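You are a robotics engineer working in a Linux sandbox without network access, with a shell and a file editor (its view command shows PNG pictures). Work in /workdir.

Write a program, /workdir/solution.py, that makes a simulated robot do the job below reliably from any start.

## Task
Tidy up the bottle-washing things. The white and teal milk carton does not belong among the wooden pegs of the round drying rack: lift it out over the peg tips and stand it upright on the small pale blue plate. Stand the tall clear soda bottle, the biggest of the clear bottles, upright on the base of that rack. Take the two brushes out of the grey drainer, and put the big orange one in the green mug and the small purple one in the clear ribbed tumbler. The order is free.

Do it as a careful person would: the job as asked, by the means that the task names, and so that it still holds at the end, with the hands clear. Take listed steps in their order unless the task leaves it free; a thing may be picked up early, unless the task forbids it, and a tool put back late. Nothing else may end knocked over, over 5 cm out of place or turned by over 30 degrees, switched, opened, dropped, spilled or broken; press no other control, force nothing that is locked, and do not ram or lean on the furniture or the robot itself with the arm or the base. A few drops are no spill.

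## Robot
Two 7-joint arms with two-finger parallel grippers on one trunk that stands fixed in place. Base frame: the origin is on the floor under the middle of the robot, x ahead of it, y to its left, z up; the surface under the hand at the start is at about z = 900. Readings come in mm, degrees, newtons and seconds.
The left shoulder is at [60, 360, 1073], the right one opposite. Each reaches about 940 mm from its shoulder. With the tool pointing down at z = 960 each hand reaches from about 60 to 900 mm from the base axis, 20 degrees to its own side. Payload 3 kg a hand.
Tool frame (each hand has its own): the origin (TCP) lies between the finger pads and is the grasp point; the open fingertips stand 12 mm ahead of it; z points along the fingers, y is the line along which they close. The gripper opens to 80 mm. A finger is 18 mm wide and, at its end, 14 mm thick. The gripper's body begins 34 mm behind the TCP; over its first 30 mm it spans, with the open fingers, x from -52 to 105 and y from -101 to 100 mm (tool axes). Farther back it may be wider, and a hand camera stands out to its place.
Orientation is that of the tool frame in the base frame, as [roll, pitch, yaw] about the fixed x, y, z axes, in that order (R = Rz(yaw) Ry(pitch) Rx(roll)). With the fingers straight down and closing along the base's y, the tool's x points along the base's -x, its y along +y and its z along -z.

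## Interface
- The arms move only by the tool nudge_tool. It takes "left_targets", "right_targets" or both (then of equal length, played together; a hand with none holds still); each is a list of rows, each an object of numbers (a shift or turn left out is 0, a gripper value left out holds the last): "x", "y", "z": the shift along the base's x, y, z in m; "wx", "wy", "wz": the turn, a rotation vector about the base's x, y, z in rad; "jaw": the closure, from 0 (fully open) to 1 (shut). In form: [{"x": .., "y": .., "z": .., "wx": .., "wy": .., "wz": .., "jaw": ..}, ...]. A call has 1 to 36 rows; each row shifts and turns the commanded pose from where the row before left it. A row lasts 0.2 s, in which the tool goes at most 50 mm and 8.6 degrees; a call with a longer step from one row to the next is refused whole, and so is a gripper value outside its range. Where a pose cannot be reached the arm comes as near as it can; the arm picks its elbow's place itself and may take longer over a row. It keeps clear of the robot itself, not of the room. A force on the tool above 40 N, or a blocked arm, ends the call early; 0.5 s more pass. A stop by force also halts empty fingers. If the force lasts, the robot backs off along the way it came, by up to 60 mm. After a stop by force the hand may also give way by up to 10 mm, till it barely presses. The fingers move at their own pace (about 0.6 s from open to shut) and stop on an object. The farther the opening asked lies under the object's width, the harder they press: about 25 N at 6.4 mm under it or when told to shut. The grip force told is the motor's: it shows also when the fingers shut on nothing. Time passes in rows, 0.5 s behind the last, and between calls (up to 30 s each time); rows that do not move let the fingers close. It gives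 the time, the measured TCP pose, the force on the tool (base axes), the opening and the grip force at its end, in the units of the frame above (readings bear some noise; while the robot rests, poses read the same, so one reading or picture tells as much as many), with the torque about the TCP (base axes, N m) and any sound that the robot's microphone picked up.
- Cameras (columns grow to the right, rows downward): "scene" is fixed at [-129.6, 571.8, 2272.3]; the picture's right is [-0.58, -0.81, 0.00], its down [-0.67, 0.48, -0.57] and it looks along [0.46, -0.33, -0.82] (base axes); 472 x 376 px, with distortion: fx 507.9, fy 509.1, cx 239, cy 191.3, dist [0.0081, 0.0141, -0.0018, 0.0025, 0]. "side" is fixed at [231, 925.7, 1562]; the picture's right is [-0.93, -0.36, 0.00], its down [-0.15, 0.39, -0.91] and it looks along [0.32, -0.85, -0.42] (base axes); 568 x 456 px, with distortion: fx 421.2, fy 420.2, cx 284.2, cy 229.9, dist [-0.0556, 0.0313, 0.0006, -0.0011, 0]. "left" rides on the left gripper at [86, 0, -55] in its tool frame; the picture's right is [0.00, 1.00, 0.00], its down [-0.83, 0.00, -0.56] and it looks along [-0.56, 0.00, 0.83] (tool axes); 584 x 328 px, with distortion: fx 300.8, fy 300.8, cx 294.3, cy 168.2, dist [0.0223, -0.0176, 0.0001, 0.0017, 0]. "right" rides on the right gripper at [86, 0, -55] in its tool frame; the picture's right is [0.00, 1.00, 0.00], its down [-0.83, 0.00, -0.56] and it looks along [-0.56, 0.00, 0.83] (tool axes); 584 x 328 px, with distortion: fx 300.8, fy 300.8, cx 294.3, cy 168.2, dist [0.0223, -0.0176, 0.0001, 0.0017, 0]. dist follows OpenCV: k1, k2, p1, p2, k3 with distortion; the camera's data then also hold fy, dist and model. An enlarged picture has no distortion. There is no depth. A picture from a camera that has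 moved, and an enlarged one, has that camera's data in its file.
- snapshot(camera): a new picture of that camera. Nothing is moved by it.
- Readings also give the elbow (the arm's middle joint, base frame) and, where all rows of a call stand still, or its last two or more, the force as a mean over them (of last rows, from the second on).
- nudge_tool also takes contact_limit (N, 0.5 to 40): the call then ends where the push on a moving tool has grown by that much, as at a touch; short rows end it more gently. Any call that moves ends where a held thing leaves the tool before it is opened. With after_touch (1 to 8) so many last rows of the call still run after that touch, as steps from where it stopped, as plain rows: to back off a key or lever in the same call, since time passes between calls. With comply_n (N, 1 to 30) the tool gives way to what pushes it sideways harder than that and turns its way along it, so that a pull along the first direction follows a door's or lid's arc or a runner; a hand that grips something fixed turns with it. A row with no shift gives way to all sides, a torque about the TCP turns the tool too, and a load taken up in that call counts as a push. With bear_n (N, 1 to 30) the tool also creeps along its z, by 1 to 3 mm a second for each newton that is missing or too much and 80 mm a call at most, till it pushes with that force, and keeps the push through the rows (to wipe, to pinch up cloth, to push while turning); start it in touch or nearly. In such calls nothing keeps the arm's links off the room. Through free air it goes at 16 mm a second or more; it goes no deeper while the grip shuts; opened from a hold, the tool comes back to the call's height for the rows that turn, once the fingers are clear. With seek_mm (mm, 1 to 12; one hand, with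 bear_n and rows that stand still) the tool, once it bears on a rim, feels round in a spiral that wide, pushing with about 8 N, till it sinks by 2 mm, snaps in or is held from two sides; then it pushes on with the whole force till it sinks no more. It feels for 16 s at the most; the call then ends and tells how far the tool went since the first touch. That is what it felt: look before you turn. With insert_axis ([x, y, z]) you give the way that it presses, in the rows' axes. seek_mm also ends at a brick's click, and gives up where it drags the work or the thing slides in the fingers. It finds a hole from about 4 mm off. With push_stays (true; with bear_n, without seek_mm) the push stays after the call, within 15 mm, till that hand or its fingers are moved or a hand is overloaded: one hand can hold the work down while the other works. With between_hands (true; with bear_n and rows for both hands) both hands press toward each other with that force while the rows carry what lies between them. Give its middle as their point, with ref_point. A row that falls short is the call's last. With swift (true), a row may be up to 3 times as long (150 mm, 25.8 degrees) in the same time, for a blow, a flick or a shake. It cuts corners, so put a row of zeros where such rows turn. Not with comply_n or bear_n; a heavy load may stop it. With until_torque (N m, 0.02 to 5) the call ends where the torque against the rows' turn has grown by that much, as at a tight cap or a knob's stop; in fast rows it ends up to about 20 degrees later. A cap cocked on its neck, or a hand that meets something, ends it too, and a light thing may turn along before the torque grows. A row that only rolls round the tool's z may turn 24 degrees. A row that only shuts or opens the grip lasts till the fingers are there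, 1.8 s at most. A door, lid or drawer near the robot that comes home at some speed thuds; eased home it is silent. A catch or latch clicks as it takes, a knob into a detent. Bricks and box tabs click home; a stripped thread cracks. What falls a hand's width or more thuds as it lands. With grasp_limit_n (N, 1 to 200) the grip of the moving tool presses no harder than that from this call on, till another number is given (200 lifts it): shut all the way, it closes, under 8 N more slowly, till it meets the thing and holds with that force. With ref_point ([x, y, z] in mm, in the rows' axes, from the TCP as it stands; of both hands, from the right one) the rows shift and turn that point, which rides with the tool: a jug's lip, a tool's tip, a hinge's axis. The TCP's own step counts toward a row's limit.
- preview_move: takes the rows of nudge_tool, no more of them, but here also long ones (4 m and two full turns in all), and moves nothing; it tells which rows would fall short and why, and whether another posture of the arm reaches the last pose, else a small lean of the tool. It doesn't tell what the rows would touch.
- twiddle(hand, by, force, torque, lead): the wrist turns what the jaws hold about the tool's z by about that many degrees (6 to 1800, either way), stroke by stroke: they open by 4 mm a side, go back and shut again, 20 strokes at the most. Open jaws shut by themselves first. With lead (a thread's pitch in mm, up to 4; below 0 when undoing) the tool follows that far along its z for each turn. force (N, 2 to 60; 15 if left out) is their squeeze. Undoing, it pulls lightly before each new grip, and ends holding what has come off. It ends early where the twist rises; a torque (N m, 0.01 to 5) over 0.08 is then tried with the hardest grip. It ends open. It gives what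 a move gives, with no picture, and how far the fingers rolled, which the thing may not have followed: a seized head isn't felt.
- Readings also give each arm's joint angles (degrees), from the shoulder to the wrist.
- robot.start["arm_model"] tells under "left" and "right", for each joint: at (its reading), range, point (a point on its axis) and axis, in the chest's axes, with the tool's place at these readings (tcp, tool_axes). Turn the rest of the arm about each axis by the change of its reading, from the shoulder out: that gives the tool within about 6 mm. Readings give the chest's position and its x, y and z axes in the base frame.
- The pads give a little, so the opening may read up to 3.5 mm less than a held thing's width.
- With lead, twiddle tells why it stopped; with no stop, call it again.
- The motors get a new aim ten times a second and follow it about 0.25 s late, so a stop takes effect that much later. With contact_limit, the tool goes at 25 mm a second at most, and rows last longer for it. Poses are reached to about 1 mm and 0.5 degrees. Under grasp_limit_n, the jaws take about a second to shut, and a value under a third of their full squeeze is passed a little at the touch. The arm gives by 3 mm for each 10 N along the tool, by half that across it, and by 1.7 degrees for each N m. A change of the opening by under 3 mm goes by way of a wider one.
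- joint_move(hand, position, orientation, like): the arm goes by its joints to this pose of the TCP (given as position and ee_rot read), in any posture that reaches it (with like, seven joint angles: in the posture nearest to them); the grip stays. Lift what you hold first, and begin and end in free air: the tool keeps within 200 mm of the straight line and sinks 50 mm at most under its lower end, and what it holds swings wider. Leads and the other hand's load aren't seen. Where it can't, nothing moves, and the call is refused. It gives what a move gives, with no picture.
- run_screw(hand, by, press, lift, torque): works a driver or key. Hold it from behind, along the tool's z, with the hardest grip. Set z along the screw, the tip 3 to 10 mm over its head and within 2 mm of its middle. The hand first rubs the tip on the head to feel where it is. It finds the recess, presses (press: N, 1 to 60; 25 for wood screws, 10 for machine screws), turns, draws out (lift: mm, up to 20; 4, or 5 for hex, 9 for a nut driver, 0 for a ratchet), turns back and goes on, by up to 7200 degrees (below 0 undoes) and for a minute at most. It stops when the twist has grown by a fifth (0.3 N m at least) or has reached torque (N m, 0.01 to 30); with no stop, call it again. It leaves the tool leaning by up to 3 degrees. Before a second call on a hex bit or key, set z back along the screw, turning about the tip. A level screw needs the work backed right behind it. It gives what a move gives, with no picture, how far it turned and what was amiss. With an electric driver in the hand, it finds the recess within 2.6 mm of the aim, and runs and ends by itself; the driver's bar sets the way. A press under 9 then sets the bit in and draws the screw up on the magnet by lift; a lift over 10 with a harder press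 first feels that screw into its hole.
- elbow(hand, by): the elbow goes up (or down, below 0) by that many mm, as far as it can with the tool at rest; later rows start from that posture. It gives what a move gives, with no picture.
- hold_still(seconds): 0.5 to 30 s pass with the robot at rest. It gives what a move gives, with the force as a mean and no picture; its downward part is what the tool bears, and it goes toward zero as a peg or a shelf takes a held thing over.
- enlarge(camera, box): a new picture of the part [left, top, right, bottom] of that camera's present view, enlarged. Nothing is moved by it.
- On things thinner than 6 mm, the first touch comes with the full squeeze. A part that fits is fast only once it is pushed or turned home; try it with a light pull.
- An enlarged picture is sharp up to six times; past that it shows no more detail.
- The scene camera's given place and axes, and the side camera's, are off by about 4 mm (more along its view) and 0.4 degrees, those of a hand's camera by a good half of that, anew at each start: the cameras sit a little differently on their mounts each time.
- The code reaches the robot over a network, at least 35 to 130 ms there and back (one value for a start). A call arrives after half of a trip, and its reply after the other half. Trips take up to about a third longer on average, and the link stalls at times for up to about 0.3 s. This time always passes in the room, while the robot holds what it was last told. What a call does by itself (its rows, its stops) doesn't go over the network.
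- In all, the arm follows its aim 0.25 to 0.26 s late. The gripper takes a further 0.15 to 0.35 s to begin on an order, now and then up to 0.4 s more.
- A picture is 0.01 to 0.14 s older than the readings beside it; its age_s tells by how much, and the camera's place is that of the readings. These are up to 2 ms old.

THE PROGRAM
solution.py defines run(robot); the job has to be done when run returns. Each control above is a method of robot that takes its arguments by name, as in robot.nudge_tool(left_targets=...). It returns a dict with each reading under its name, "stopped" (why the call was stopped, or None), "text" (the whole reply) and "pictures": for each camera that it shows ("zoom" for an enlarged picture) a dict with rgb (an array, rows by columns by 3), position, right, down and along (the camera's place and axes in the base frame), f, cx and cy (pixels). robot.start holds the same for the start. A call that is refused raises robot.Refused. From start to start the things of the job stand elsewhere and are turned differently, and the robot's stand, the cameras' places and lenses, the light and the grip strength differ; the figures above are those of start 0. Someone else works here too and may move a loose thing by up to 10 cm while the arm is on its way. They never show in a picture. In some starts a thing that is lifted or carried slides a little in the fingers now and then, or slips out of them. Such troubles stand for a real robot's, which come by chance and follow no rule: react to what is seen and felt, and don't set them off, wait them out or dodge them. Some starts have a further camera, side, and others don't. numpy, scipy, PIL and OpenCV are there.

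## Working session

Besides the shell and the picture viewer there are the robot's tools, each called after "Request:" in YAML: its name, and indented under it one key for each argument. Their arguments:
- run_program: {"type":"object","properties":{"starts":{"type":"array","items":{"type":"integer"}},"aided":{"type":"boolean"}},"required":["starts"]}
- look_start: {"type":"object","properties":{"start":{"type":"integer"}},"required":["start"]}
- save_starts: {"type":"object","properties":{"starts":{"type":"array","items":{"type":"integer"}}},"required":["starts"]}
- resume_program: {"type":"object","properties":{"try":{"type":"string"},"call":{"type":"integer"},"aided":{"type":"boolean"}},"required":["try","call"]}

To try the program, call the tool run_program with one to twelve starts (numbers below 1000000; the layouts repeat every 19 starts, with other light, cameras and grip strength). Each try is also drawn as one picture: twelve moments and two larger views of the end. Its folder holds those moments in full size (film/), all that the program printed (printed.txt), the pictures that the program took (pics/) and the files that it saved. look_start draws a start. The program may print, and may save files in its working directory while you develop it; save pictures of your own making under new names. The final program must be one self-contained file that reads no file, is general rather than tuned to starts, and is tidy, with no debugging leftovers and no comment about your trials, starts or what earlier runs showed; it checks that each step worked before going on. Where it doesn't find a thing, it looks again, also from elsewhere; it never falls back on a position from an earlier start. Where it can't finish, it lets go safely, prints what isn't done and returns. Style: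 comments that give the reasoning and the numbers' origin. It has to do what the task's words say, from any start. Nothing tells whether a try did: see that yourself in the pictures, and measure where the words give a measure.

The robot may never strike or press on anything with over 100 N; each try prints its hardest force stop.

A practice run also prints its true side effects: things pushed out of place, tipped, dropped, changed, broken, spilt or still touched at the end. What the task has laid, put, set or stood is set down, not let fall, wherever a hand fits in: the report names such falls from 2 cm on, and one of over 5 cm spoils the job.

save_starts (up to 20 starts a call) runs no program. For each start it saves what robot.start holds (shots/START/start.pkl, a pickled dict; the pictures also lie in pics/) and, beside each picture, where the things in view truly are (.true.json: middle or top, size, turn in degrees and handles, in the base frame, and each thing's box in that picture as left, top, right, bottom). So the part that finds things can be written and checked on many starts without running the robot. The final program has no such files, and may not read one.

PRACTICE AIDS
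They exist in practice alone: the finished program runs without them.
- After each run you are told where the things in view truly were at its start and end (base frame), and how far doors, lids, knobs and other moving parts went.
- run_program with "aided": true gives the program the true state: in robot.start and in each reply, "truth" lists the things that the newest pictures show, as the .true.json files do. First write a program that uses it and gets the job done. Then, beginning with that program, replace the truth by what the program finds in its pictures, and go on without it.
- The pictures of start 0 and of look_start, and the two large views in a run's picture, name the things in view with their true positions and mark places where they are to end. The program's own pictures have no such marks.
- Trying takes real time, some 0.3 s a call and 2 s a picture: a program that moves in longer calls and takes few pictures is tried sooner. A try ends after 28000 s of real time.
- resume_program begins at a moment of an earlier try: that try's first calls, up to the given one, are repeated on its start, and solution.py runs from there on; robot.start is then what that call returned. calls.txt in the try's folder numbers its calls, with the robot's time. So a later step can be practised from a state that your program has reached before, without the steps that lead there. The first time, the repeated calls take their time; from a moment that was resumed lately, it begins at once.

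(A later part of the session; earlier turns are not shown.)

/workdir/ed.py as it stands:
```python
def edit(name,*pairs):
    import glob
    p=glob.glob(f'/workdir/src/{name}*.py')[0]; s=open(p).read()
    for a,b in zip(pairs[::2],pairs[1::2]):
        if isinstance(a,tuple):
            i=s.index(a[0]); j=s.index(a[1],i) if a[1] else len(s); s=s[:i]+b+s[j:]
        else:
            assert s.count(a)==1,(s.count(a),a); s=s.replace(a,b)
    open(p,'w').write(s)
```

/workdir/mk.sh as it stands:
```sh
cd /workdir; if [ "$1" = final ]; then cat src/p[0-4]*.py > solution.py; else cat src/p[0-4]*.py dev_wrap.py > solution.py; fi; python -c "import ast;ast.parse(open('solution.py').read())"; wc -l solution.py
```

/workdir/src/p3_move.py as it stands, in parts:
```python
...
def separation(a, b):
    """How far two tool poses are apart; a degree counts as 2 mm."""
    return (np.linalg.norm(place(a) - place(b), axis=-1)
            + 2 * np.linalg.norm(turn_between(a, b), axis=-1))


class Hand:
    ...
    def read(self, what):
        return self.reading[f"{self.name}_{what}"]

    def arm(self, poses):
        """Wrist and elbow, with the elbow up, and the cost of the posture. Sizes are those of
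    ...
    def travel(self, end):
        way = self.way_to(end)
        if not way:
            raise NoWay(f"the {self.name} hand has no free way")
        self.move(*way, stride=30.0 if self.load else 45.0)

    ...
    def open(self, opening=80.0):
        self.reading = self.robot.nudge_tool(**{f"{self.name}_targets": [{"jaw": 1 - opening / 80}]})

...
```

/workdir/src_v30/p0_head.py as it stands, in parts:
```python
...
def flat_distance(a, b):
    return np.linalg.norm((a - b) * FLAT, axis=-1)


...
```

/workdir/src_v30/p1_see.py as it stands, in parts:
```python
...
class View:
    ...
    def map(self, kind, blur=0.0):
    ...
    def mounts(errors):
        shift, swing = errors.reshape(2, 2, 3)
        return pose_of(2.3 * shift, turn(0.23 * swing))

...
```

```bash
cd /workdir && cat dev_wrap.py | head -170; grep -h confirm runs/030*/printed.txt | cut -c1-120 | head -70
```

```text
# ---- development wrapper: logs, saves views
import pickle, time as _time, traceback
NAMES={'drying rack':'bottle drying rack','plate':'dessert plate','mug':'green plastic mug','tumbler':'ribbed tumbler','milk carton':'milk carton','soda bottle':'soda bottle','orange brush':'bottle brush','purple brush':'teat brush'}
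TR={}; CNT=[0,0,0.]
HELP=False
class Spy:
    def __init__(s,r): s.r=r; s.start=r.start; s.Refused=r.Refused; s.upd(r.start)
    def upd(s,x):
        for t in x.get('truth') or []:
            o=TR.get(t['name'])
            if o and 'tilt' in t and (np.linalg.norm(np.array(o['centre'])-t['centre'])>4 or abs(o['tilt']-t['tilt'])>2): print('      true',t['name'],np.int32(t['centre']),int(t['yaw']),t['tilt'])
            TR[t['name']]=t
    def __getattr__(s,n):
        f=getattr(s.r,n)
        def g(**k):
            x=f(**k); CNT[0]+=1; s.upd(x); CNT[2]=x.get('time',CNT[2])
            if n in('nudge_tool','joint_move','elbow'):
                h=k.get('hand') or [a for a in k if 'targets' in a][0][:-8]
                R=Rotation.from_euler('xyz',x[h+'_ee_rot'],degrees=True).as_matrix()
                print('   ',CNT[0],n[0],h[0],'t%.0f'%x['time'],np.int32(x[h+'_position']),'p%d h%d'%(90-angle_between(R[:,2],-UP),heading_of(R[:,2]-R[:,0])),'F',np.round(x[h+'_ft_force']).astype(int),'w',x[h+'_gripper_width'],'q',np.int32(x[h+'_joint angles']),(x['stopped'] or '')[20:70],x.get('heard') or '')
            if n=='preview_move' and any('short' in a for a in x): print('   ',CNT[0],'SHORT',x['text'][:300])
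            return x
        return g
_vi=View.__init__
def _init(s,p,w=None,m=np.eye(4)):
    _vi(s,p,w,m); s.pic=dict(p,white=s.white,mount=m)
View.__init__=_init
def _err(th,p):
    t=TR.get(NAMES[th.name])
    if p is None: return 'none',99
    m=place(p)+axis(p)*th.height/2
    if not t: return f'at {np.int32(m)} tilt {tilt(p):.0f}',0
    e=m-t['centre']+(direction(t['yaw'])*19 if th.name=='mug' else 0)
    return f'err {e.round().astype(int)} tilt {tilt(p):.0f}/{t["tilt"]}',np.linalg.norm(e)
def _wrap(th):
    f=th.search
    def g(views,low,high):
        t0=_time.process_time(); p,q=f(views,low,high); CNT[1]+=1; txt,e=_err(th,p)
        kind='guess' if high[1]-low[1]>600 else 'look'
        print(' ',kind,CNT[1],th.name,'%.2f'%q,txt,'%.1fs'%(_time.process_time()-t0),'BAD' if kind=='look' and (e>12 or q<th.least_score) else '')
        if kind=='look' or th.name=='tumbler' or CNT[1]>8: pickle.dump(dict(name=th.name,kind=kind,pics=[v.pic for v in views],low=low,high=high,truth=dict(TR),pose=p,q=q,known={o.name:o.pose for o in th.room.things},wall=th.room.wall,sink=th.room.sink),open('s%02d.pkl'%CNT[1],'wb'))
        return p,q
    th.search=g
_ri=Room.__init__
def _rinit(s):
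    _ri(s)
    for th in s.things: _wrap(th)
Room.__init__=_rinit
_mh=Hand.measure_hold
_bm=best_match; LAST=[0]
def best_match(*a,**k):
    r=_bm(*a,**k); LAST[0]=r[1]; return r
def _measure(s,views):
    h0=s.hold; _mh(s,views); CNT[1]+=1
    print('  hold',CNT[1],s.load.name,'%.2f'%LAST[0],'before',_err(s.load,s.pose@h0)[0],'after',_err(s.load,s.pose@s.hold)[0],'foot shift',np.int32(place(s.hold)-place(h0)))
    pickle.dump(dict(name=s.load.name,kind='hold',pics=[v.pic for v in views],tool=s.pose,hold=h0,truth=dict(TR),pose=s.pose@s.hold,q=LAST[0]),open('s%02d.pkl'%CNT[1],'wb'))
Hand.measure_hold=_measure
_cf=Hand.confirm
def _confirm(s,th):
    p=th.pose
    try: _cf(s,th)
    finally: print('  confirm',th.name,'%.2f'%LAST[0],_err(th,p)[0],'->',_err(th,th.pose)[0])
Hand.confirm=_confirm
_run=run
def run(robot):
    try: _run(Spy(robot))
    except Exception: print('CRASH',traceback.format_exc())
    print(' '*3000)
  confirm orange brush 0.69 err [10 -3 -2] tilt 36/38 -> err [ 8 -3 -2] tilt 36/38
  confirm purple brush 0.79 err [-2 -2  4] tilt 36/35 -> err [-3 -1  4] tilt 36/35
  confirm milk carton 0.73 err [1 0 0] tilt 0/0 -> err [0 0 0] tilt 0/0
  confirm soda bottle 0.65 err [-1 -1  0] tilt 0/0 -> err [ 1 -1  0] tilt 0/0
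  confirm orange brush 0.62 err [13  2 -1] tilt 39/38 -> err [12  1 -1] tilt 39/38
  confirm purple brush 0.73 err [-3  0  2] tilt 37/35 -> err [-3  0  2] tilt 37/35
  confirm milk carton 0.74 err [ 0 -1  0] tilt 0/0 -> err [-1 -1  0] tilt 0/0
  confirm soda bottle 0.70 err [ 0 -2  0] tilt 0/0 -> err [-1 -2  0] tilt 0/0
  confirm orange brush 0.68 err [13 -1 -2] tilt 36/38 -> err [11 -1 -2] tilt 36/38
  confirm purple brush 0.74 err [-6  0  4] tilt 36/35 -> err [-6  1  4] tilt 36/35
  confirm milk carton 0.75 err [0 1 0] tilt 0/0 -> err [1 0 0] tilt 0/0
  confirm soda bottle 0.77 err [1 0 0] tilt 0/0 -> err [2 0 0] tilt 0/0
  confirm orange brush 0.64 err [13  2  0] tilt 39/38 -> err [10  1  0] tilt 39/38
  confirm purple brush 0.73 err [-3 -1  3] tilt 41/40 -> err [-4 -1  3] tilt 41/40
  confirm milk carton 0.69 err [ 0 -1  0] tilt 0/0 -> err [ 0 -1  0] tilt 0/0
  confirm soda bottle 0.61 err [-1 -1  0] tilt 0/0 -> err [-2  0  0] tilt 0/0
  confirm orange brush 0.63 err [12  0  1] tilt 38/38 -> err [10  1  1] tilt 38/38
  confirm purple brush 0.73 err [-5 -1  5] tilt 39/40 -> err [-9  0  5] tilt 39/40
  confirm milk carton 0.77 err [0 1 0] tilt 0/0 -> err [1 1 0] tilt 0/0
  confirm soda bottle 0.48 err [0 1 0] tilt 0/0 -> err [0 1 0] tilt 0/0
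  confirm orange brush 0.54 err [13 -2  0] tilt 38/38 -> err [10 -2  0] tilt 38/38
  confirm purple brush 0.73 err [-6 -2  4] tilt 40/40 -> err [-6 -1  4] tilt 40/40
  confirm milk carton 0.76 err [ 0 -1  0] tilt 0/0 -> err [ 0 -1  0] tilt 0/0
  confirm soda bottle 0.62 err [-1 -1  0] tilt 0/0 -> err [ 0 -1  0] tilt 0/0
  confirm orange brush 0.71 err [10 -1 -1] tilt 36/38 -> err [ 9 -1 -1] tilt 36/38
  confirm purple brush 0.76 err [0 1 3] tilt 36/35 -> err [0 1 3] tilt 36/35
  confirm milk carton 0.79 err [ 3 -1  0] tilt 0/0 -> err [ 2 -2  0] tilt 0/0
  confirm soda bottle 0.78 err [ 1 -2  0] tilt 0/0 -> err [ 1 -2  0] tilt 0/0
  confirm orange brush 0.70 err [ 9 -2 -2] tilt 36/38 -> err [ 8 -2 -2] tilt 36/38
  confirm purple brush 0.71 err [4 0 2] tilt 36/35 -> err [4 0 2] tilt 36/35
  confirm milk carton 0.66 err [0 0 0] tilt 0/0 -> err [-1 -1  0] tilt 0/0
  confirm soda bottle 0.56 err [ 0 -1  0] tilt 0/0 -> err [-2 -1  0] tilt 0/0
  confirm orange brush 0.62 err [11  2  1] tilt 38/38 -> err [10  0  1] tilt 38/38
  confirm purple brush 0.71 err [ 1 -1  4] tilt 39/39 -> err [ 1 -2  4] tilt 39/39
  confirm milk carton 0.75 err [1 0 0] tilt 0/0 -> err [1 1 0] tilt 0/0
  confirm soda bottle 0.71 err [-1  3  0] tilt 0/0 -> err [-1  3  0] tilt 0/0
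  confirm orange brush 0.55 err [ 8 -2  0] tilt 36/38 -> err [ 6 -1  0] tilt 36/38
  confirm purple brush 0.72 err [0 1 3] tilt 36/35 -> err [1 0 3] tilt 36/35
  confirm milk carton 0.74 err [1 0 0] tilt 0/0 -> err [1 0 0] tilt 0/0
  confirm soda bottle 0.72 err [ 0 -1  0] tilt 0/0 -> err [1 0 0] tilt 0/0
  confirm orange brush 0.65 err [ 8 -2 -1] tilt 36/38 -> err [ 7 -2 -1] tilt 36/38
  confirm purple brush 0.73 err [-6 -1  4] tilt 36/35 -> err [-9  1  4] tilt 36/35
  confirm milk carton 0.71 err [0 1 0] tilt 0/0 -> err [0 1 0] tilt 0/0
  confirm soda bottle 0.82 err [0 0 0] tilt 0/0 -> err [0 0 0] tilt 0/0
  confirm orange brush 0.64 err [14 -1 -1] tilt 38/38 -> err [14 -1 -1] tilt 38/38
  confirm purple brush 0.63 err [-3  1  2] tilt 40/39 -> err [-3  1  2] tilt 40/39
  confirm milk carton 0.76 err [0 1 0] tilt 0/0 -> err [0 0 0] tilt 0/0
  confirm soda bottle 0.52 err [-1  1  0] tilt 0/0 -> err [0 1 0] tilt 0/0
```

```bash
cd /workdir && cut -c1-230 runs/030_start310/printed.txt | awk '/^ +186 /{f=1} f' | head -110
```

```text
    186 n r t285 [ 527 -140 1162] p74 h-37 F [ 0 -1  0] w 74.0 q [  0 -13  27 120  -8  65  67]  
    187 n r t286 [ 532 -136 1149] p75 h-37 F [0 0 1] w 74.0 q [  0 -11  27 120  -8  63  68]  
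    188 n r t289 [ 543 -145 1089] p74 h-37 F [ 0  0 -1] w 74.0 q [ -1  -8  27 126 -12  54  70]  
    189 n r t291 [ 543 -145 1089] p74 h-36 F [0 0 0] w 60.0 q [ -1  -8  27 126 -11  54  69]  
      true milk carton [ 549 -150 1217] -37 0
    190 n r t295 [ 543 -145 1290] p75 h-36 F [  0   0 -11] w 60.0 q [  0 -10  26  99  -8  83  63]  
      true milk carton [ 465    1 1217] -37 0
    192 n r t300 [ 459    5 1290] p75 h-36 F [  0   0 -10] w 60.0 q [  7  -4  38  91 -12  89  82]  
      true milk carton [ 464   -2 1035] -37 0
    194 n r t304 [ 458    1 1108] p75 h-36 F [  1   0 -10] w 60.0 q [  7  -5  37 119 -12  63  88]  
      true milk carton [ 419  158 1037] 50 0
    196 n r t311 [ 413  151 1110] p74 h49 F [  0   0 -10] w 60.0 q [ 17   4  39 112  -6  48   9]  
    198 n l t315 [ 445  363 1243] p79 h-96 F [0 1 0] w 79.9 q [-108   56  133  120  -28   97  -62]  
    202 n l t320 [ 125  156 1330] p79 h0 F [ 0  0 -1] w 79.9 q [-47  61 163 122 -27 121 111]  
    205 SHORT left hand would fall short: row 4, 5 (row 4: joint 3, 7 at its end (1 is at the shoulder); short by 45.0 mm and 1.0 degrees; another posture of the arm reaches the last pose)
    206 SHORT left hand would fall short: row 3, 4, 5, 6, 7, 8, 9 (row 3: joint 3, 7 at its end (1 is at the shoulder); short by 21.0 mm and 1.0 degrees; another posture of the arm reaches the last pose)
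    207 SHORT left hand would fall short: row 4, 5, 6 (row 4: joint 3, 7 at its end (1 is at the shoulder); short by 39.0 mm and 1.0 degrees; another posture of the arm reaches the last pose)
    208 SHORT left hand would fall short: row 4, 5, 6 (row 4: joint 3, 7 at its end (1 is at the shoulder); short by 24.0 mm and 1.0 degrees; another posture of the arm reaches the last pose)
Trouble with the milk carton: the left hand has no free way.
    209 SHORT left hand would fall short: row 4, 5 (row 4: joint 3, 7 at its end (1 is at the shoulder); short by 45.0 mm and 1.0 degrees; another posture of the arm reaches the last pose)
    210 SHORT left hand would fall short: row 3, 4, 5, 6, 7, 8, 9 (row 3: joint 3, 7 at its end (1 is at the shoulder); short by 21.0 mm and 1.0 degrees; another posture of the arm reaches the last pose)
    211 SHORT left hand would fall short: row 4, 5, 6 (row 4: joint 3, 7 at its end (1 is at the shoulder); short by 39.0 mm and 1.0 degrees; another posture of the arm reaches the last pose)
    212 SHORT left hand would fall short: row 4, 5, 6 (row 4: joint 3, 7 at its end (1 is at the shoulder); short by 24.0 mm and 1.0 degrees; another posture of the arm reaches the last pose)
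While withdrawing: the left hand has no free way.
    214 n r t325 [ 413  151 1113] p75 h51 F [  1  -2 -10] w 60.0 q [ 17   4  39 112  -5  49   7]  
      true milk carton [ 419  156 1004] 50 0
    215 n r t328 [ 413  150 1077] p74 h50 F [ 2  0 -9] w 60.0 q [ 17   6  38 115  -8  44  10] ight hand): the force on the tool changed by as mu 
    216 n r t329 [ 412  150 1077] p74 h50 F [0 0 0] w 74.0 q [ 17   6  38 115  -7  44  10]  
    217 n r t331 [ 399  135 1154] p75 h50 F [-1  0  1] w 74.0 q [ 16  -1  38 112   0  54   5]  
    219 n r t335 [ 351 -432 1374] p89 h0 F [0 0 0] w 74.0 q [ -1 -37  -6 107  -4 109  -8]  
    220 n r t336 [ 350 -432 1374] p89 h0 F [-1  0  0] w 80.0 q [ -1 -37  -6 107  -4 109  -8]  
    221 SHORT left hand would fall short: row 2, 3, 4, 5, 6, 7, 8, 9, 10, 11, 12, 13 (row 2: joint 3, 7 at its end (1 is at the shoulder); short by 26.0 mm and 2.0 degrees; another posture of the arm reaches the last pose)
    222 SHORT left hand would fall short: row 1, 2, 3, 4, 5, 6, 7, 8, 9, 10, 11, 12, 13, 14 (row 1: joint 3, 7 at its end (1 is at the shoulder); short by 6.0 mm and 0.0 degrees; another posture of the arm reaches the last pose)
    223 SHORT left hand would fall short: row 1, 2, 3, 4, 5, 6, 7, 8, 9, 10, 11, 12, 13, 14 (row 1: joint 3, 7 at its end (1 is at the shoulder); short by 6.0 mm and 0.0 degrees; another posture of the arm reaches the last pose)
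    224 SHORT left hand would fall short: row 2, 3, 4, 5, 6, 7, 8, 9, 10, 11, 12, 13 (row 2: joint 3, 7 at its end (1 is at the shoulder); short by 26.0 mm and 3.0 degrees; another posture of the arm reaches the last pose)
    226 n l t340 [ 235  290 1306] p89 h-36 F [-1  0  0] w 79.9 q [-44  86 162 122 -29 140  75]  
    229 n r t343 [ 325 -120 1259] p79 h71 F [0 0 0] w 80.0 q [ 26 -41   8 130  12  82 -39]  
  look 23 plate 0.61 err [0 0 0] tilt 0/0 0.5s 
    232 n l t346 [ 325  197 1233] p89 h-24 F [0 0 1] w 79.9 q [-53  83 144 128 -45 123  68]  
    235 n r t348 [ 295  -63 1239] p69 h60 F [0 0 0] w 80.0 q [ 26 -47  16 139  20  67 -25]  
  look 24 milk carton 0.73 err [ 4  3 -2] tilt 0/2 1.6s 
    238 n l t353 [ 486   48 1275] p78 h-71 F [ 0  0 -1] w 79.9 q [-26  77 132  96 -70 118  10]  
    241 n r t356 [ 359 -234 1278] p78 h24 F [0 0 0] w 80.0 q [  7 -48   8 132   8  84  -9]  
  look 25 drying rack 0.71 err [ 0 -2  0] tilt 0/0 0.7s 
    244 n l t360 [ 237  -29 1401] p69 h-71 F [0 0 0] w 79.9 q [-14  61 143  98 -57 113  36]  
    247 n r t363 [ 282 -502 1238] p89 h11 F [0 0 0] w 80.0 q [ -4 -56 -15 137 -12  96 -26]  
  look 26 soda bottle 0.59 err [ 0 -2  0] tilt 0/0 0.3s 
    250 n l t368 [ 349  429 1374] p89 h0 F [0 1 0] w 79.9 q [-68  76 157  97 -45 149  64]  
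    251 e l t370 [ 349  428 1375] p89 h0 F [0 0 0] w 79.9 q [-149   42  158  106  -15  113    8]  
    253 n r t372 [ 350 -430 1372] p89 h0 F [0 0 0] w 80.0 q [ -4 -37  -5 107  -3 109  -9]  
    255 n r t375 [ 366 -473 1180] p75 h-14 F [0 0 0] w 80.0 q [-11 -53  -7 150  -6  67   0]  
  confirm soda bottle 0.70 err [ 0 -2  0] tilt 0/0 -> err [-1 -2  0] tilt 0/0
    257 n r t376 [ 366 -473 1180] p75 h-14 F [ 0  0 -1] w 80.0 q [-11 -53  -7 150  -6  67   0]  
    258 n r t377 [ 368 -475 1169] p74 h-15 F [0 0 0] w 80.0 q [-11 -53  -7 152  -6  65   0]  
    259 n r t381 [ 383 -479 1110] p74 h-14 F [-1  0  0] w 80.0 q [-11 -49  -8 159  -7  54   0]  
    260 n r t382 [ 383 -479 1110] p74 h-14 F [0 0 0] w 38.8 q [-11 -49  -8 158  -7  55   0]  
      true soda bottle [ 384 -480 1027] -127 0
    261 n r t383 [ 383 -479 1125] p74 h-14 F [-1  0  0] w 38.8 q [-11 -49  -8 156  -6  57   0]  
      true soda bottle [ 474 -288 1026] -126 0
    263 n r t388 [ 473 -286 1123] p75 h-14 F [0 0 0] w 39.3 q [ -2 -33  13 146   1  52  23]  
      true soda bottle [ 473 -291 1236] -127 0
    265 n r t394 [ 471 -289 1334] p75 h-15 F [ 0  0 -1] w 39.3 q [ -3 -31  11 113   0  82  21]  
      true soda bottle [ 552 -151 1235] -87 0
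    267 n r t400 [ 551 -151 1332] p75 h25 F [0 1 0] w 39.3 q [  6 -11  13  97   4  79  -4]  
    269 n l t403 [ 423   67 1351] p69 h-59 F [-1  0  0] w 79.9 q [-97  31 148 108 -13  78  -8]  
    273 n l t406 [ 290  -35 1308] p59 h-24 F [-1  0 -1] w 79.9 q [-80  34 157 121 -38  74  59]  
    277 n l t410 [ 348  428 1372] p89 h0 F [1 0 0] w 79.9 q [-96  64 150 102 -37 131  42]  
    278 e l t412 [ 348  428 1372] p89 h0 F [0 0 1] w 79.9 q [-151   42  159  107  -14  112    7]  
  hold 27 soda bottle 0.49 before err [-1  1  0] tilt 0/0 after err [ 2 -1 -4] tilt 1/0 foot shift [ 0 -3  3]
  look 28 drying rack 0.76 err [-1  1  0] tilt 0/0 0.8s 
      true soda bottle [ 547 -150 1238] -87 1
    280 n r t415 [ 544 -151 1335] p74 h25 F [ 0  1 -1] w 39.3 q [  6 -13  13  98   4  79  -4]  
      true soda bottle [ 547 -150 1061] -87 1
    281 n r t423 [ 544 -151 1158] p74 h25 F [-1  0  0] w 39.3 q [  7 -15  14 126   6  53  -6]  
      true soda bottle [ 547 -151 1035] -87 0
    282 n r t425 [ 545 -151 1132] p74 h25 F [0 1 1] w 38.8 q [  7 -14  14 129   6  49  -6] ght hand): the force on the tool changed by as muc 
    283 n r t426 [ 544 -151 1132] p74 h25 F [0 0 0] w 79.8 q [  7 -14  14 129   6  48  -6]  
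    284 e l t427 [ 349  428 1372] p89 h0 F [-1  0  0] w 79.9 q [-158   40  162  107  -11  111    3]  
    285 n r t429 [ 525 -161 1208] p74 h25 F [0 0 0] w 79.8 q [  8 -19  12 123   6  60  -7]  
    287 n r t432 [ 349 -431 1374] p89 h0 F [1 0 0] w 79.8 q [ -4 -37  -5 107  -3 109  -9]  
    288 SHORT left hand would fall short: row 7, 8 (row 7: joint 3 at its end (1 is at the shoulder); short by 9.0 mm and 2.0 degrees; another posture of the arm reaches the last pose)
    289 SHORT left hand would fall short: row 7, 8, 9 (row 7: joint 3 at its end (1 is at the shoulder); short by 35.0 mm and 7.0 degrees; another posture of the arm reaches the last pose)
    290 SHORT left hand would fall short: row 7, 8 (row 7: joint 3 at its end (1 is at the shoulder); short by 30.0 mm and 6.0 degrees; another posture of the arm reaches the last pose)
    291 SHORT left hand would fall short: row 8, 9 (row 8: joint 3 at its end (1 is at the shoulder); short by 13.0 mm and 3.0 degrees; another posture of the arm reaches the last pose)
    293 n l t436 [ 313  258 1390] p69 h-59 F [ 0  0 -1] w 79.9 q [-118   57  161  117  -11   97  -15]  
    296 n r t439 [ 359 -236 1274] p79 h24 F [ 0 -1  0] w 79.8 q [  7 -48   8 132   8  84 -10]  
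  look 29 drying rack 0.66 err [ 0 -2  0] tilt 0/0 0.9s 
    299 n l t443 [ 379   35 1268] p69 h-48 F [1 0 1] w 79.9 q [-90  38 148 125 -25  68  16]  
    302 n r t445 [ 437 -233 1238] p79 h35 F [1 0 0] w 79.8 q [ 10 -35   5 130   6  74 -22]  
  look 30 soda bottle 0.49 err [ 0 -1  0] tilt 0/0 0.4s 
    305 n l t448 [ 522   85 1259] p69 h-23 F [ 0  0 -2] w 79.9 q [-95  24 136 114 -24  64  23]  
    308 n r t452 [ 392 -553 1319] p59 h48 F [0 0 0] w 79.8 q [ 10 -42 -35 117   5  86 -67]  
  look 31 mug 0.70 err [0 0 0] tilt 0/0 0.4s 
    311 n l t454 [ 543    7 1314] p69 h-24 F [1 0 0] w 79.9 q [-86   6 127  93 -11  70  18]  
    314 n r t458 [ 545 -263 1267] p59 h35 F [-1  0  0] w 79.8 q [ 14 -27  -6 127  13  53 -32]  
  look 32 orange brush 0.62 err [ 0 -2  2] tilt 32/32 1.9s 
    317 n l t463 [ 502  207 1328] p79 h-24 F [1 1 0] w 79.9 q [-99  32 137 104 -24  89  14]  
    320 n r t465 [ 540 -173 1268] p69 h47 F [0 0 0] w 79.8 q [ 19 -18  -1 115  10  65 -32]  
  look 33 tumbler 0.59 err [-1  0  0] tilt 0/0 0.6s 
    323 n l t468 [ 549  226 1277] p69 h-24 F [0 0 0] w 79.9 q [-100   36  132  115  -31   71   14]  
    326 n r t470 [ 512 -170 1282] p59 h47 F [0 0 0] w 79.8 q [ 20 -27  -1 125  16  56 -35]  
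  look 34 purple brush 0.77 err [3 1 3] tilt 17/17 1.9s 
    328 SHORT left hand would fall short: row 14, 15 (row 14: joint 1, 2 at its end (1 is at the shoulder); short by 12.0 mm and 0.0 degrees; another posture of the arm reaches the last pose)
    329 SHORT left hand would fall short: row 13, 14, 15 (row 13: joint 1, 2 at its end (1 is at the shoulder); short by 12.0 mm and 1.0 degrees; another posture of the arm reaches the last pose)
    330 SHORT left hand would fall short: row 15 (row 15: joint 1, 2 at its end (1 is at the shoulder); short by 22.0 mm and 1.0 degrees; another posture of the arm reaches the last pose)
    332 n l t477 [ -26  654 1263] p59 h-47 F [ 1 -1  0] w 79.9 q [-163   98  145  108  -27  140  -59]  
    335 n r t480 [ 269  -98 1262] p79 h60 F [0 0 0] w 79.8 q [ 28 -47  13 133  14  83 -22]  
  look 35 plate 0.48 err [ 0 -2  0] tilt 0/0 0.4s 
    337 SHORT left hand would fall short: row 2, 3, 4, 10, 11, 12 (row 2: joint 1, 2 at its end (1 is at the shoulder); short by 22.0 mm and 1.0 degrees; another posture of the arm reaches the last pose)
    338 SHORT left hand would fall short: row 3, 9, 10, 11, 12 (row 3: joint 1, 2 at its end (1 is at the shoulder); short by 34.0 mm and 2.0 degrees; another posture of the arm reaches the last pose)
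```

```bash
cd /workdir && ls -d runs/02[1-9]* runs/030* | tr '\n' ' '; echo; cat > flips.py <<'E'
import re,sys,glob
for d in sorted(glob.glob('runs/'+sys.argv[1])):
    try: L=open(d+'/printed.txt').read().splitlines()
    except: continue
    last={}
    for l in L:
        m=re.match(r'\s+(\d+) (\w) (\w) t\d+ \[(.*?)\] (p\S+ h\S+).* q \[(.*?)\]',l)
        if not m: continue
        q=list(map(int,m[6].split())); h=m[3]
        f=abs(q[2])>95
        if h in last and f!=last[h][0]:
            print(d[5:],h,'FLIP' if f else 'unflip',m[1],m[2],'from',last[h][1],last[h][2],last[h][3],'to',m[4].split(),q)
        last[h]=(f,m[4].split(),m[5],q)
E
python flips.py '02[1-9]*' | tr -d "'," ; python flips.py '030*' | tr -d "',"
```

```text
runs/021_start201 runs/021_start202 runs/021_start203 runs/021_start204 runs/021_start205 runs/021_start206 runs/021_start207 runs/021_start208 runs/021_start209 runs/021_start210 runs/022_start201 runs/022_start204 runs/022_start207 runs/022_start210 runs/022_start5 runs/022_start6 runs/023_start301 runs/023_start302 runs/023_start303 runs/023_start304 runs/023_start305 runs/023_start306 runs/023_start307 runs/023_start308 runs/023_start309 runs/023_start310 runs/023_start311 runs/023_start312 runs/024_start302 runs/024_start304 runs/024_start309 runs/024_start310 runs/025_start309 runs/026_start209 runs/026_start301 runs/026_start302 runs/026_start305 runs/026_start306 runs/026_start310 runs/026_start5 runs/027_start209 runs/027_start302 runs/027_start306 runs/027_start310 runs/027_start5 runs/028_start309 runs/029_start309 runs/030_start304 runs/030_start310 runs/030_start401 runs/030_start402 runs/030_start403 runs/030_start404 runs/030_start405 runs/030_start406 runs/030_start407 runs/030_start408 runs/030_start409 runs/030_start410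 
021_start201 l FLIP 68 n from [696 -76 1131] p28 h-65 [-4 29 40 103 -29 -6 -21] to [352 429 1372] [-130 48 151 105 -23 117 18]
021_start201 l unflip 69 j from [352 429 1372] p89 h0 [-130 48 151 105 -23 117 18] to [349 429 1373] [4 -38 -9 107 -6 109 -4]
021_start210 l FLIP 284 n from [466 128 1316] p79 h-24 [1 -23 21 107 8 83 -2] to [202 883 1264] [53 -42 -96 61 -17 125 -120]
021_start210 l unflip 290 n from [202 883 1264] p59 h-71 [53 -42 -96 61 -17 125 -120] to [231 365 1273] [-19 -71 1 140 11 104 -51]
024_start309 l FLIP 68 n from [692 -86 1130] p27 h-66 [-3 31 39 102 -34 -7 -17] to [351 430 1374] [-127 49 151 105 -24 118 20]
024_start309 l unflip 104 n from [716 311 1108] p61 h-47 [-69 57 97 109 -78 65 -20] to [723 312 1100] [-67 57 95 108 -78 65 -20]
024_start309 l FLIP 107 n from [752 313 1048] p61 h-47 [-62 60 88 105 -84 61 -20] to [752 313 1174] [-61 55 97 96 -73 71 -27]
024_start309 l unflip 109 n from [752 313 1174] p61 h-47 [-61 55 97 96 -73 71 -27] to [705 57 1211] [-43 49 93 97 -67 54 49]
024_start309 l FLIP 126 n from [660 88 1125] p51 h-16 [-56 49 94 115 -74 44 57] to [348 432 1374] [-105 59 149 103 -33 127 35]
024_start309 l unflip 251 j from [349 430 1375] p89 h0 [-86 68 152 100 -41 137 49] to [350 429 1373] [4 -37 -9 107 -6 109 -5]
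028_start309 l FLIP 93 n from [691 -84 1131] p27 h-66 [-2 29 37 103 -33 -8 -16] to [351 429 1372] [-127 49 151 105 -24 117 20]
030_start310 l FLIP 90 n from [740 -37 1131] p28 h-65 [-11 34 47 100 -14 -3 -42] to [350 431 1371] [-132 48 152 106 -22 116 17]
030_start403 l FLIP 147 n from [568 -15 1133] p59 h-43 [-53 13 93 119 -30 33 9] to [350 430 1374] [-116 54 149 104 -29 122 28]
030_start405 l FLIP 91 n from [742 -36 1130] p28 h-65 [-12 36 47 99 -23 -3 -34] to [349 429 1373] [-134 47 153 106 -21 115 17]
030_start410 l FLIP 90 n from [691 -83 1131] p27 h-66 [-3 30 39 103 -33 -9 -16] to [350 429 1372] [-127 49 151 105 -24 118 20]
```

```bash
cd /workdir && for r in 025_start309 028_start309 029_start309; do echo == $r; grep -n -B2 -A2 -E '^ +[0-9]+ [ej] ' runs/$r/printed.txt | cut -c1-170 | head -40; done
```

```text
== 025_start309
== 028_start309
4-    9 n r t11 [ 265 -265 1378] p83 h-5 F [0 0 0] w 79.9 q [ 10 -43   4 109   6 120  22]  
5-    12 n r t14 [ 271 -455 1374] p84 h4 F [0 0 1] w 79.9 q [ 15 -46 -15 108 -13 122  -6]  
6:    13 e r t15 [ 271 -455 1374] p83 h4 F [0 0 1] w 79.9 q [  3 -44 -11 109 -10 120 -13]  
7-    16 n l t17 [ 466  168 1310] p74 h0 F [ 1 -1  1] w 80.2 q [  7 -27  15 114   1  77  21]  
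8-    19 n l t20 [ 445  383 1334] p76 h-10 F [0 1 0] w 80.2 q [  5 -35  -6 117  -1  84 -10]  
--
47-    74 n l t127 [ 739 -133 1223] p25 h-50 F [0 0 0] w 17.8 q [ 24  30  12  79 -41   7  11]  
48-    76 n r t131 [ 409 -516 1387] p59 h47 F [ 0 -1  0] w 79.9 q [ 23 -42 -35 107   1  91 -55]  
49:    77 e r t132 [ 409 -515 1387] p59 h47 F [0 0 0] w 79.9 q [-17 -30 -15 106  22  96 -74]  
50-    81 n r t136 [ 414 -121 1393] p69 h0 F [0 0 0] w 79.9 q [-32 -43  38 102  24  91   8]  
51:    82 e r t138 [ 413 -121 1393] p69 h0 F [0 0 0] w 79.9 q [ 18 -28  14 103  -4  86  31]  
52-    86 n r t142 [ 348 -430 1371] p89 h0 F [ 1  1 -1] w 79.9 q [ 15 -39 -15 107 -10 110   0]  
53-  hold 11 orange brush 0.41 before err [ 8 -7 -1] tilt 24/22 after err [ 3  1 -1] tilt 23/22 foot shift [  9   1 -16]
--
61-    91 n l t156 [ 691  -84 1131] p27 h-66 F [1 0 0] w 64.4 q [ -2  29  37 103 -33  -8 -16]  
62-    93 n l t161 [ 351  429 1372] p89 h0 F [0 0 0] w 64.4 q [-127   49  151  105  -24  117   20]  
63:    94 e l t162 [ 351  429 1372] p89 h0 F [-1  0  1] w 64.4 q [-150   42  158  107  -15  112    7]  
64-    95 n l t163 [ 351  430 1372] p89 h0 F [ 1 -1  0] w 79.7 q [-150   42  158  107  -15  112    7]  
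65-    97 n l t167 [ 471   38 1258] p69 h-23 F [-1  0  0] w 79.7 q [-95  23 143 116 -24  65  30]  
66-    100 n r t170 [ 434 -499 1257] p59 h47 F [0 1 1] w 79.9 q [ 33 -54 -43 129 -11  74 -49]  
67:    101 e r t172 [ 434 -499 1258] p59 h47 F [0 0 0] w 79.9 q [-15 -34 -14 128  22  77 -78]  
68-  look 13 mug 0.72 err [-1  0  0] tilt 0/0 0.3s 
69-    104 n l t175 [ 500   31 1281] p58 h-35 F [1 0 1] w 79.7 q [-92  26 138 117 -27  53  19]  
70:    105 e l t176 [ 501   32 1281] p58 h-35 F [0 1 0] w 79.7 q [-103   23  146  118  -20   51   14]  
71-    108 n r t180 [ 502 -306 1279] p59 h36 F [0 0 0] w 79.9 q [-12 -35   9 129  27  63 -47]  
72-  look 14 orange brush 0.64 err [-1  0  2] tilt 32/32 1.7s 
--
75-  look 15 tumbler 0.72 err [-1  1  0] tilt 0/0 0.5s 
76-    117 n l t190 [ 511  301 1271] p68 h0 F [ 0 -1  0] w 79.7 q [-112   44  140  123  -38   76   36]  
77:    118 e l t192 [ 511  301 1271] p68 h0 F [ 0 -1  0] w 79.7 q [-143   33  159  125  -18   66   21]  
78-    121 n r t195 [ 497    6 1272] p59 h47 F [0 0 0] w 79.9 q [ -7 -20  39 115  25  52 -24]  
79-  look 16 purple brush 0.77 err [-7  1  4] tilt 40/40 1.5s 
80-    124 n l t199 [ 348  429 1372] p89 h0 F [0 0 0] w 79.7 q [-132   48  153  106  -22  116   17]  
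81:    125 e l t201 [ 348  429 1372] p89 h0 F [0 0 0] w 79.7 q [-160   40  163  107  -11  111    2]  
82-    127 n r t205 [ 347 -432 1372] p89 h0 F [1 0 0] w 79.9 q [-24 -37   5 107   3 109 -19]  
83-    129 n l t209 [ 728  294 1099] p52 h-21 F [0 2 0] w 79.7 q [-119  -13  124  116  -19   24  -19]  
--
92-    137 n l t228 [ 704   60 1209] p51 h-16 F [0 1 1] w 5.4 q [-110  -11  131  101   21   33    0]  
93-    139 n r t232 [ 467 -116 1269] p59 h36 F [ 0  0 -1] w 79.9 q [ -7 -37  28 130  30  55 -27]  
94:    140 e r t233 [ 467 -116 1269] p59 h36 F [1 0 0] w 79.9 q [ 18 -32   9 131  12  50 -13]  
== 029_start309
```

```bash
cd /workdir && cat > e1.py <<'E'
from ed import edit
edit('p3',
'''    def go_home(self):
        if separation(self.pose, self.home) > 20:
            self.travel(self.home)
        # The elbow drifts aside as the arm works; at home there is room to put it up again.
        if flat_distance(self.read("elbow"), self.arm(self.pose)[1]) > 90:
            self.reading = self.robot.elbow(hand=self.name, by=300)
''',
'''    def raise_elbow(self):
        """The elbow drifts aside as the arm works. Left there, it would swing round the shoulder
        as the arm draws in, and wind the arm up to the ends of its joints."""
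        if flat_distance(self.read("elbow"), self.arm(self.pose)[1]) > 60:
            self.reading = self.robot.elbow(hand=self.name, by=300)

    def go_home(self):
        if separation(self.pose, self.home) > 20:
            self.raise_elbow()
            self.travel(self.home)
            self.raise_elbow()
''')
edit('p4',
'''            busy.other.go_home()
''',
'''            with contextlib.suppress(NoWay):  # it is then given room where it stands
                busy.other.go_home()
''')
edit('p0','import itertools\n','import contextlib\nimport itertools\n',
'''Every thing is found by matching its measured shape to the pictures of the hand cameras. One hand
works while the other watches from the side. Grasps, set-downs and paths are picked from many
candidates by the room they leave. After each step the result is looked at, and a step that did
not work is begun again from wherever the thing now is.
''',
'''A first survey tells where the furniture is and how the hand cameras sit on their mounts. Every
thing is then found by matching its measured shape to their pictures. One hand works while the
other watches from the side. Grasps, set-downs and paths are picked from many candidates by the
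room they leave. After each step the result is looked at, and a step that did not work is begun
again from wherever the thing now is.
''')
E
python e1.py && sh mk.sh
```

```text
1652 solution.py
```

Request:
run_program:
  starts: [310,403,405,410]
  aided: true

```text
start 310: the program ran to its end; ended at 573 s after 385 calls; force stops 1, the hardest at 40 N; side effects: wet bottle tipped; wet bottle was pushed out of place; picture: runs/031_start310/film.png
truly, at the start (base frame, mm): milk carton middle [550.0, -150.0, 1017.0], turned -37.0 degrees; dessert plate middle [420.0, 156.0, 909.0], turned 74.0 degrees; soda bottle middle [385.0, -477.0, 1012.0], turned -127.0 degrees; bottle drying rack middle [550.0, -150.0, 1000.0], turned -90.0 degrees; bottle brush middle [834.0, 375.0, 1020.0], turned -90.0 degrees; green plastic mug middle [842.0, -37.0, 959.0], turned 90.0 degrees; teat brush middle [814.0, 390.0, 990.0], turned -90.0 degrees; ribbed tumbler middle [776.0, 90.0, 968.0], turned -47.0 degrees; blue baby bottle teat middle [630.0, -395.0, 1061.0], turned -90.0 degrees
truly, at the end (base frame, mm): milk carton middle [420.0, 157.0, 1000.0], turned 59.0 degrees; dessert plate middle [420.0, 156.0, 909.0], turned 73.0 degrees; soda bottle middle [544.0, -154.0, 1034.0], turned 74.0 degrees; bottle drying rack middle [547.0, -150.0, 1000.0], turned -91.0 degrees; bottle brush middle [814.0, -72.0, 1014.0], turned -103.0 degrees; green plastic mug middle [842.0, -37.0, 959.0], turned 90.0 degrees; teat brush middle [776.0, 103.0, 987.0], turned -63.0 degrees; ribbed tumbler middle [776.0, 90.0, 968.0], turned -47.0 degrees; pink baby bottle teat middle [630.0, -485.0, 1061.0], turned -89.0 degrees; blue baby bottle teat middle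 [639.0, -396.0, 1061.0], turned -87.0 degrees
truly, parts that move: dish soap bottle pump slides from 0 (shut) to 14 (open) mm: -0 at the start, -0 to -0 on the way, -0 at the end; bottle warmer dial turns from 0 (shut) to 110 (open) degrees: 0 at the start, 0 to 0 on the way, 0 at the end; steam steriliser lid turns from 0 (shut) to 88 (open) degrees: -0 at the start, -0 to -0 on the way, -0 at the end; kitchen tap spout turns from 0 (shut) to 75 (open) degrees: 0 at the start, 0 to 0 on the way, 0 at the end; kitchen tap lever turns from 0 (shut) to 28 (open) degrees: -0 at the start, -0 to -0 on the way, -0 at the end; steam steriliser start button slides from 0 (shut) to 3 (open) mm: -0 at the start, -0 to -0 on the way, -0 at the end; probe thermometer power button slides from 0 (shut) to 2 (open) mm: -0 at the start, -0 to -0 on the way, -0 at the end

start 403: the program ran to its end; ended at 516 s after 349 calls; force stops 0; side effects: none; picture: runs/031_start403/film.png
truly, at the start (base frame, mm): milk carton middle [500.0, -200.0, 1017.0], turned -37.0 degrees; dessert plate middle [414.0, 80.0, 909.0], turned 28.0 degrees; soda bottle middle [301.0, -349.0, 1012.0], turned -98.0 degrees; bottle drying rack middle [500.0, -200.0, 1000.0], turned -90.0 degrees; bottle brush middle [784.0, 325.0, 1020.0], turned -90.0 degrees; green plastic mug middle [792.0, -87.0, 959.0], turned 90.0 degrees; teat brush middle [764.0, 340.0, 990.0], turned -90.0 degrees; ribbed tumbler middle [608.0, -20.0, 968.0], turned 152.0 degrees; blue baby bottle teat middle [580.0, -445.0, 1061.0], turned -90.0 degrees; pink baby bottle teat middle [575.0, -535.0, 1061.0], turned -90.0 degrees
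truly, at the end (base frame, mm): milk carton middle [413.0, 79.0, 1000.0], turned 50.0 degrees; dessert plate middle [414.0, 79.0, 909.0], turned 36.0 degrees; soda bottle middle [503.0, -200.0, 1034.0], turned 11.0 degrees; bottle drying rack middle [500.0, -200.0, 1000.0], turned -90.0 degrees; bottle brush middle [766.0, -126.0, 1014.0], turned -106.0 degrees; green plastic mug middle [792.0, -87.0, 959.0], turned 90.0 degrees; teat brush middle [606.0, -31.0, 987.0], turned -80.0 degrees; ribbed tumbler middle [608.0, -20.0, 968.0], turned 152.0 degrees; blue baby bottle teat middle [580.0, -445.0, 1061.0], turned -90.0 degrees; pink baby bottle teat middle [575.0, -535.0, 1061.0], turned -90.0 degrees
truly, parts that move: dish soap bottle pump slides from 0 (shut) to 14 (open) mm: -0 at the start, -0 to -0 on the way, -0 at the end; kitchen tap spout turns from 0 (shut) to 75 (open) degrees: 0 at the start, 0 to 0 on the way, 0 at the end; bottle warmer dial turns from 0 (shut) to 110 (open) degrees: 0 at the start, 0 to 0 on the way, 0 at the end; steam steriliser lid turns from 0 (shut) to 88 (open) degrees: -0 at the start, -0 to -0 on the way, -0 at the end; kitchen tap lever turns from 0 (shut) to 28 (open) degrees: -0 at the start, -0 to -0 on the way, -0 at the end

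start 405: the program ran to its end; ended at 507 s after 348 calls; force stops 0; side effects: none; picture: runs/031_start405/film.png
truly, at the start (base frame, mm): milk carton middle [550.0, -150.0, 1017.0], turned -37.0 degrees; dessert plate middle [420.0, 156.0, 909.0], turned 74.0 degrees; soda bottle middle [385.0, -477.0, 1012.0], turned -127.0 degrees; bottle drying rack middle [550.0, -150.0, 1000.0], turned -90.0 degrees; bottle brush middle [834.0, 375.0, 1020.0], turned -90.0 degrees; green plastic mug middle [842.0, -38.0, 959.0], turned 90.0 degrees; teat brush middle [814.0, 390.0, 990.0], turned -90.0 degrees; ribbed tumbler middle [776.0, 90.0, 968.0], turned -47.0 degrees
truly, at the end (base frame, mm): milk carton middle [419.0, 156.0, 1000.0], turned 59.0 degrees; dessert plate middle [420.0, 155.0, 909.0], turned 73.0 degrees; soda bottle middle [545.0, -154.0, 1034.0], turned -83.0 degrees; bottle drying rack middle [550.0, -151.0, 1000.0], turned -90.0 degrees; bottle brush middle [814.0, -72.0, 1014.0], turned -103.0 degrees; green plastic mug middle [842.0, -38.0, 959.0], turned 90.0 degrees; teat brush middle [776.0, 102.0, 987.0], turned -63.0 degrees; ribbed tumbler middle [776.0, 90.0, 968.0], turned -47.0 degrees; pink baby bottle teat middle [625.0, -485.0, 1061.0], turned -90.0 degrees; blue baby bottle teat middle [630.0, -395.0, 1061.0], turned -90.0 degrees
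truly, parts that move: dish soap bottle pump slides from 0 (shut) to 14 (open) mm: -0 at the start, -0 to -0 on the way, -0 at the end; bottle warmer dial turns from 0 (shut) to 110 (open) degrees: 0 at the start, 0 to 0 on the way, 0 at the end; steam steriliser lid turns from 0 (shut) to 88 (open) degrees: -0 at the start, -0 to -0 on the way, -0 at the end; kitchen tap spout turns from 0 (shut) to 75 (open) degrees: 0 at the start, 0 to 0 on the way, 0 at the end; kitchen tap lever turns from 0 (shut) to 28 (open) degrees: -0 at the start, -0 to -0 on the way, -0 at the end; steam steriliser start button slides from 0 (shut) to 3 (open) mm: -0 at the start, -0 to -0 on the way, -0 at the end

start 410: the program ran to its end; ended at 546 s after 353 calls; force stops 0; side effects: none; picture: runs/031_start410/film.png
truly, at the start (base frame, mm): milk carton middle [500.0, -200.0, 1017.0], turned -37.0 degrees; dessert plate middle [402.0, 158.0, 909.0], turned -76.0 degrees; soda bottle middle [263.0, -452.0, 1012.0], turned -47.0 degrees; bottle drying rack middle [500.0, -200.0, 1000.0], turned -90.0 degrees; bottle brush middle [784.0, 325.0, 1020.0], turned -90.0 degrees; green plastic mug middle [792.0, -88.0, 959.0], turned 90.0 degrees; teat brush middle [764.0, 340.0, 990.0], turned -90.0 degrees; ribbed tumbler middle [840.0, -23.0, 968.0], turned -90.0 degrees; blue baby bottle teat middle [580.0, -445.0, 1061.0], turned -90.0 degrees
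truly, at the end (base frame, mm): milk carton middle [402.0, 158.0, 1000.0], turned 60.0 degrees; dessert plate middle [403.0, 157.0, 909.0], turned -66.0 degrees; soda bottle middle [503.0, -202.0, 1034.0], turned 93.0 degrees; bottle drying rack middle [500.0, -200.0, 1000.0], turned -90.0 degrees; bottle brush middle [765.0, -123.0, 1014.0], turned -104.0 degrees; green plastic mug middle [792.0, -87.0, 959.0], turned 90.0 degrees; teat brush middle [831.0, -13.0, 987.0], turned -89.0 degrees; ribbed tumbler middle [840.0, -23.0, 968.0], turned -90.0 degrees; blue baby bottle teat middle [580.0, -445.0, 1061.0], turned -90.0 degrees; pink baby bottle teat middle [575.0, -535.0, 1061.0], turned -90.0 degrees
truly, parts that move: dish soap bottle pump slides from 0 (shut) to 14 (open) mm: -0 at the start, -0 to -0 on the way, -0 at the end; kitchen tap spout turns from 0 (shut) to 75 (open) degrees: 0 at the start, 0 to 0 on the way, 0 at the end; bottle warmer dial turns from 0 (shut) to 110 (open) degrees: 0 at the start, 0 to 0 on the way, 0 at the end; steam steriliser lid turns from 0 (shut) to 88 (open) degrees: -0 at the start, -0 to -0 on the way, -0 at the end; kitchen tap lever turns from 0 (shut) to 28 (open) degrees: -0 at the start, -0 to -0 on the way, -0 at the end; steam steriliser start button slides from 0 (shut) to 3 (open) mm: -0 at the start, -0 to -0 on the way, -0 at the end
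```

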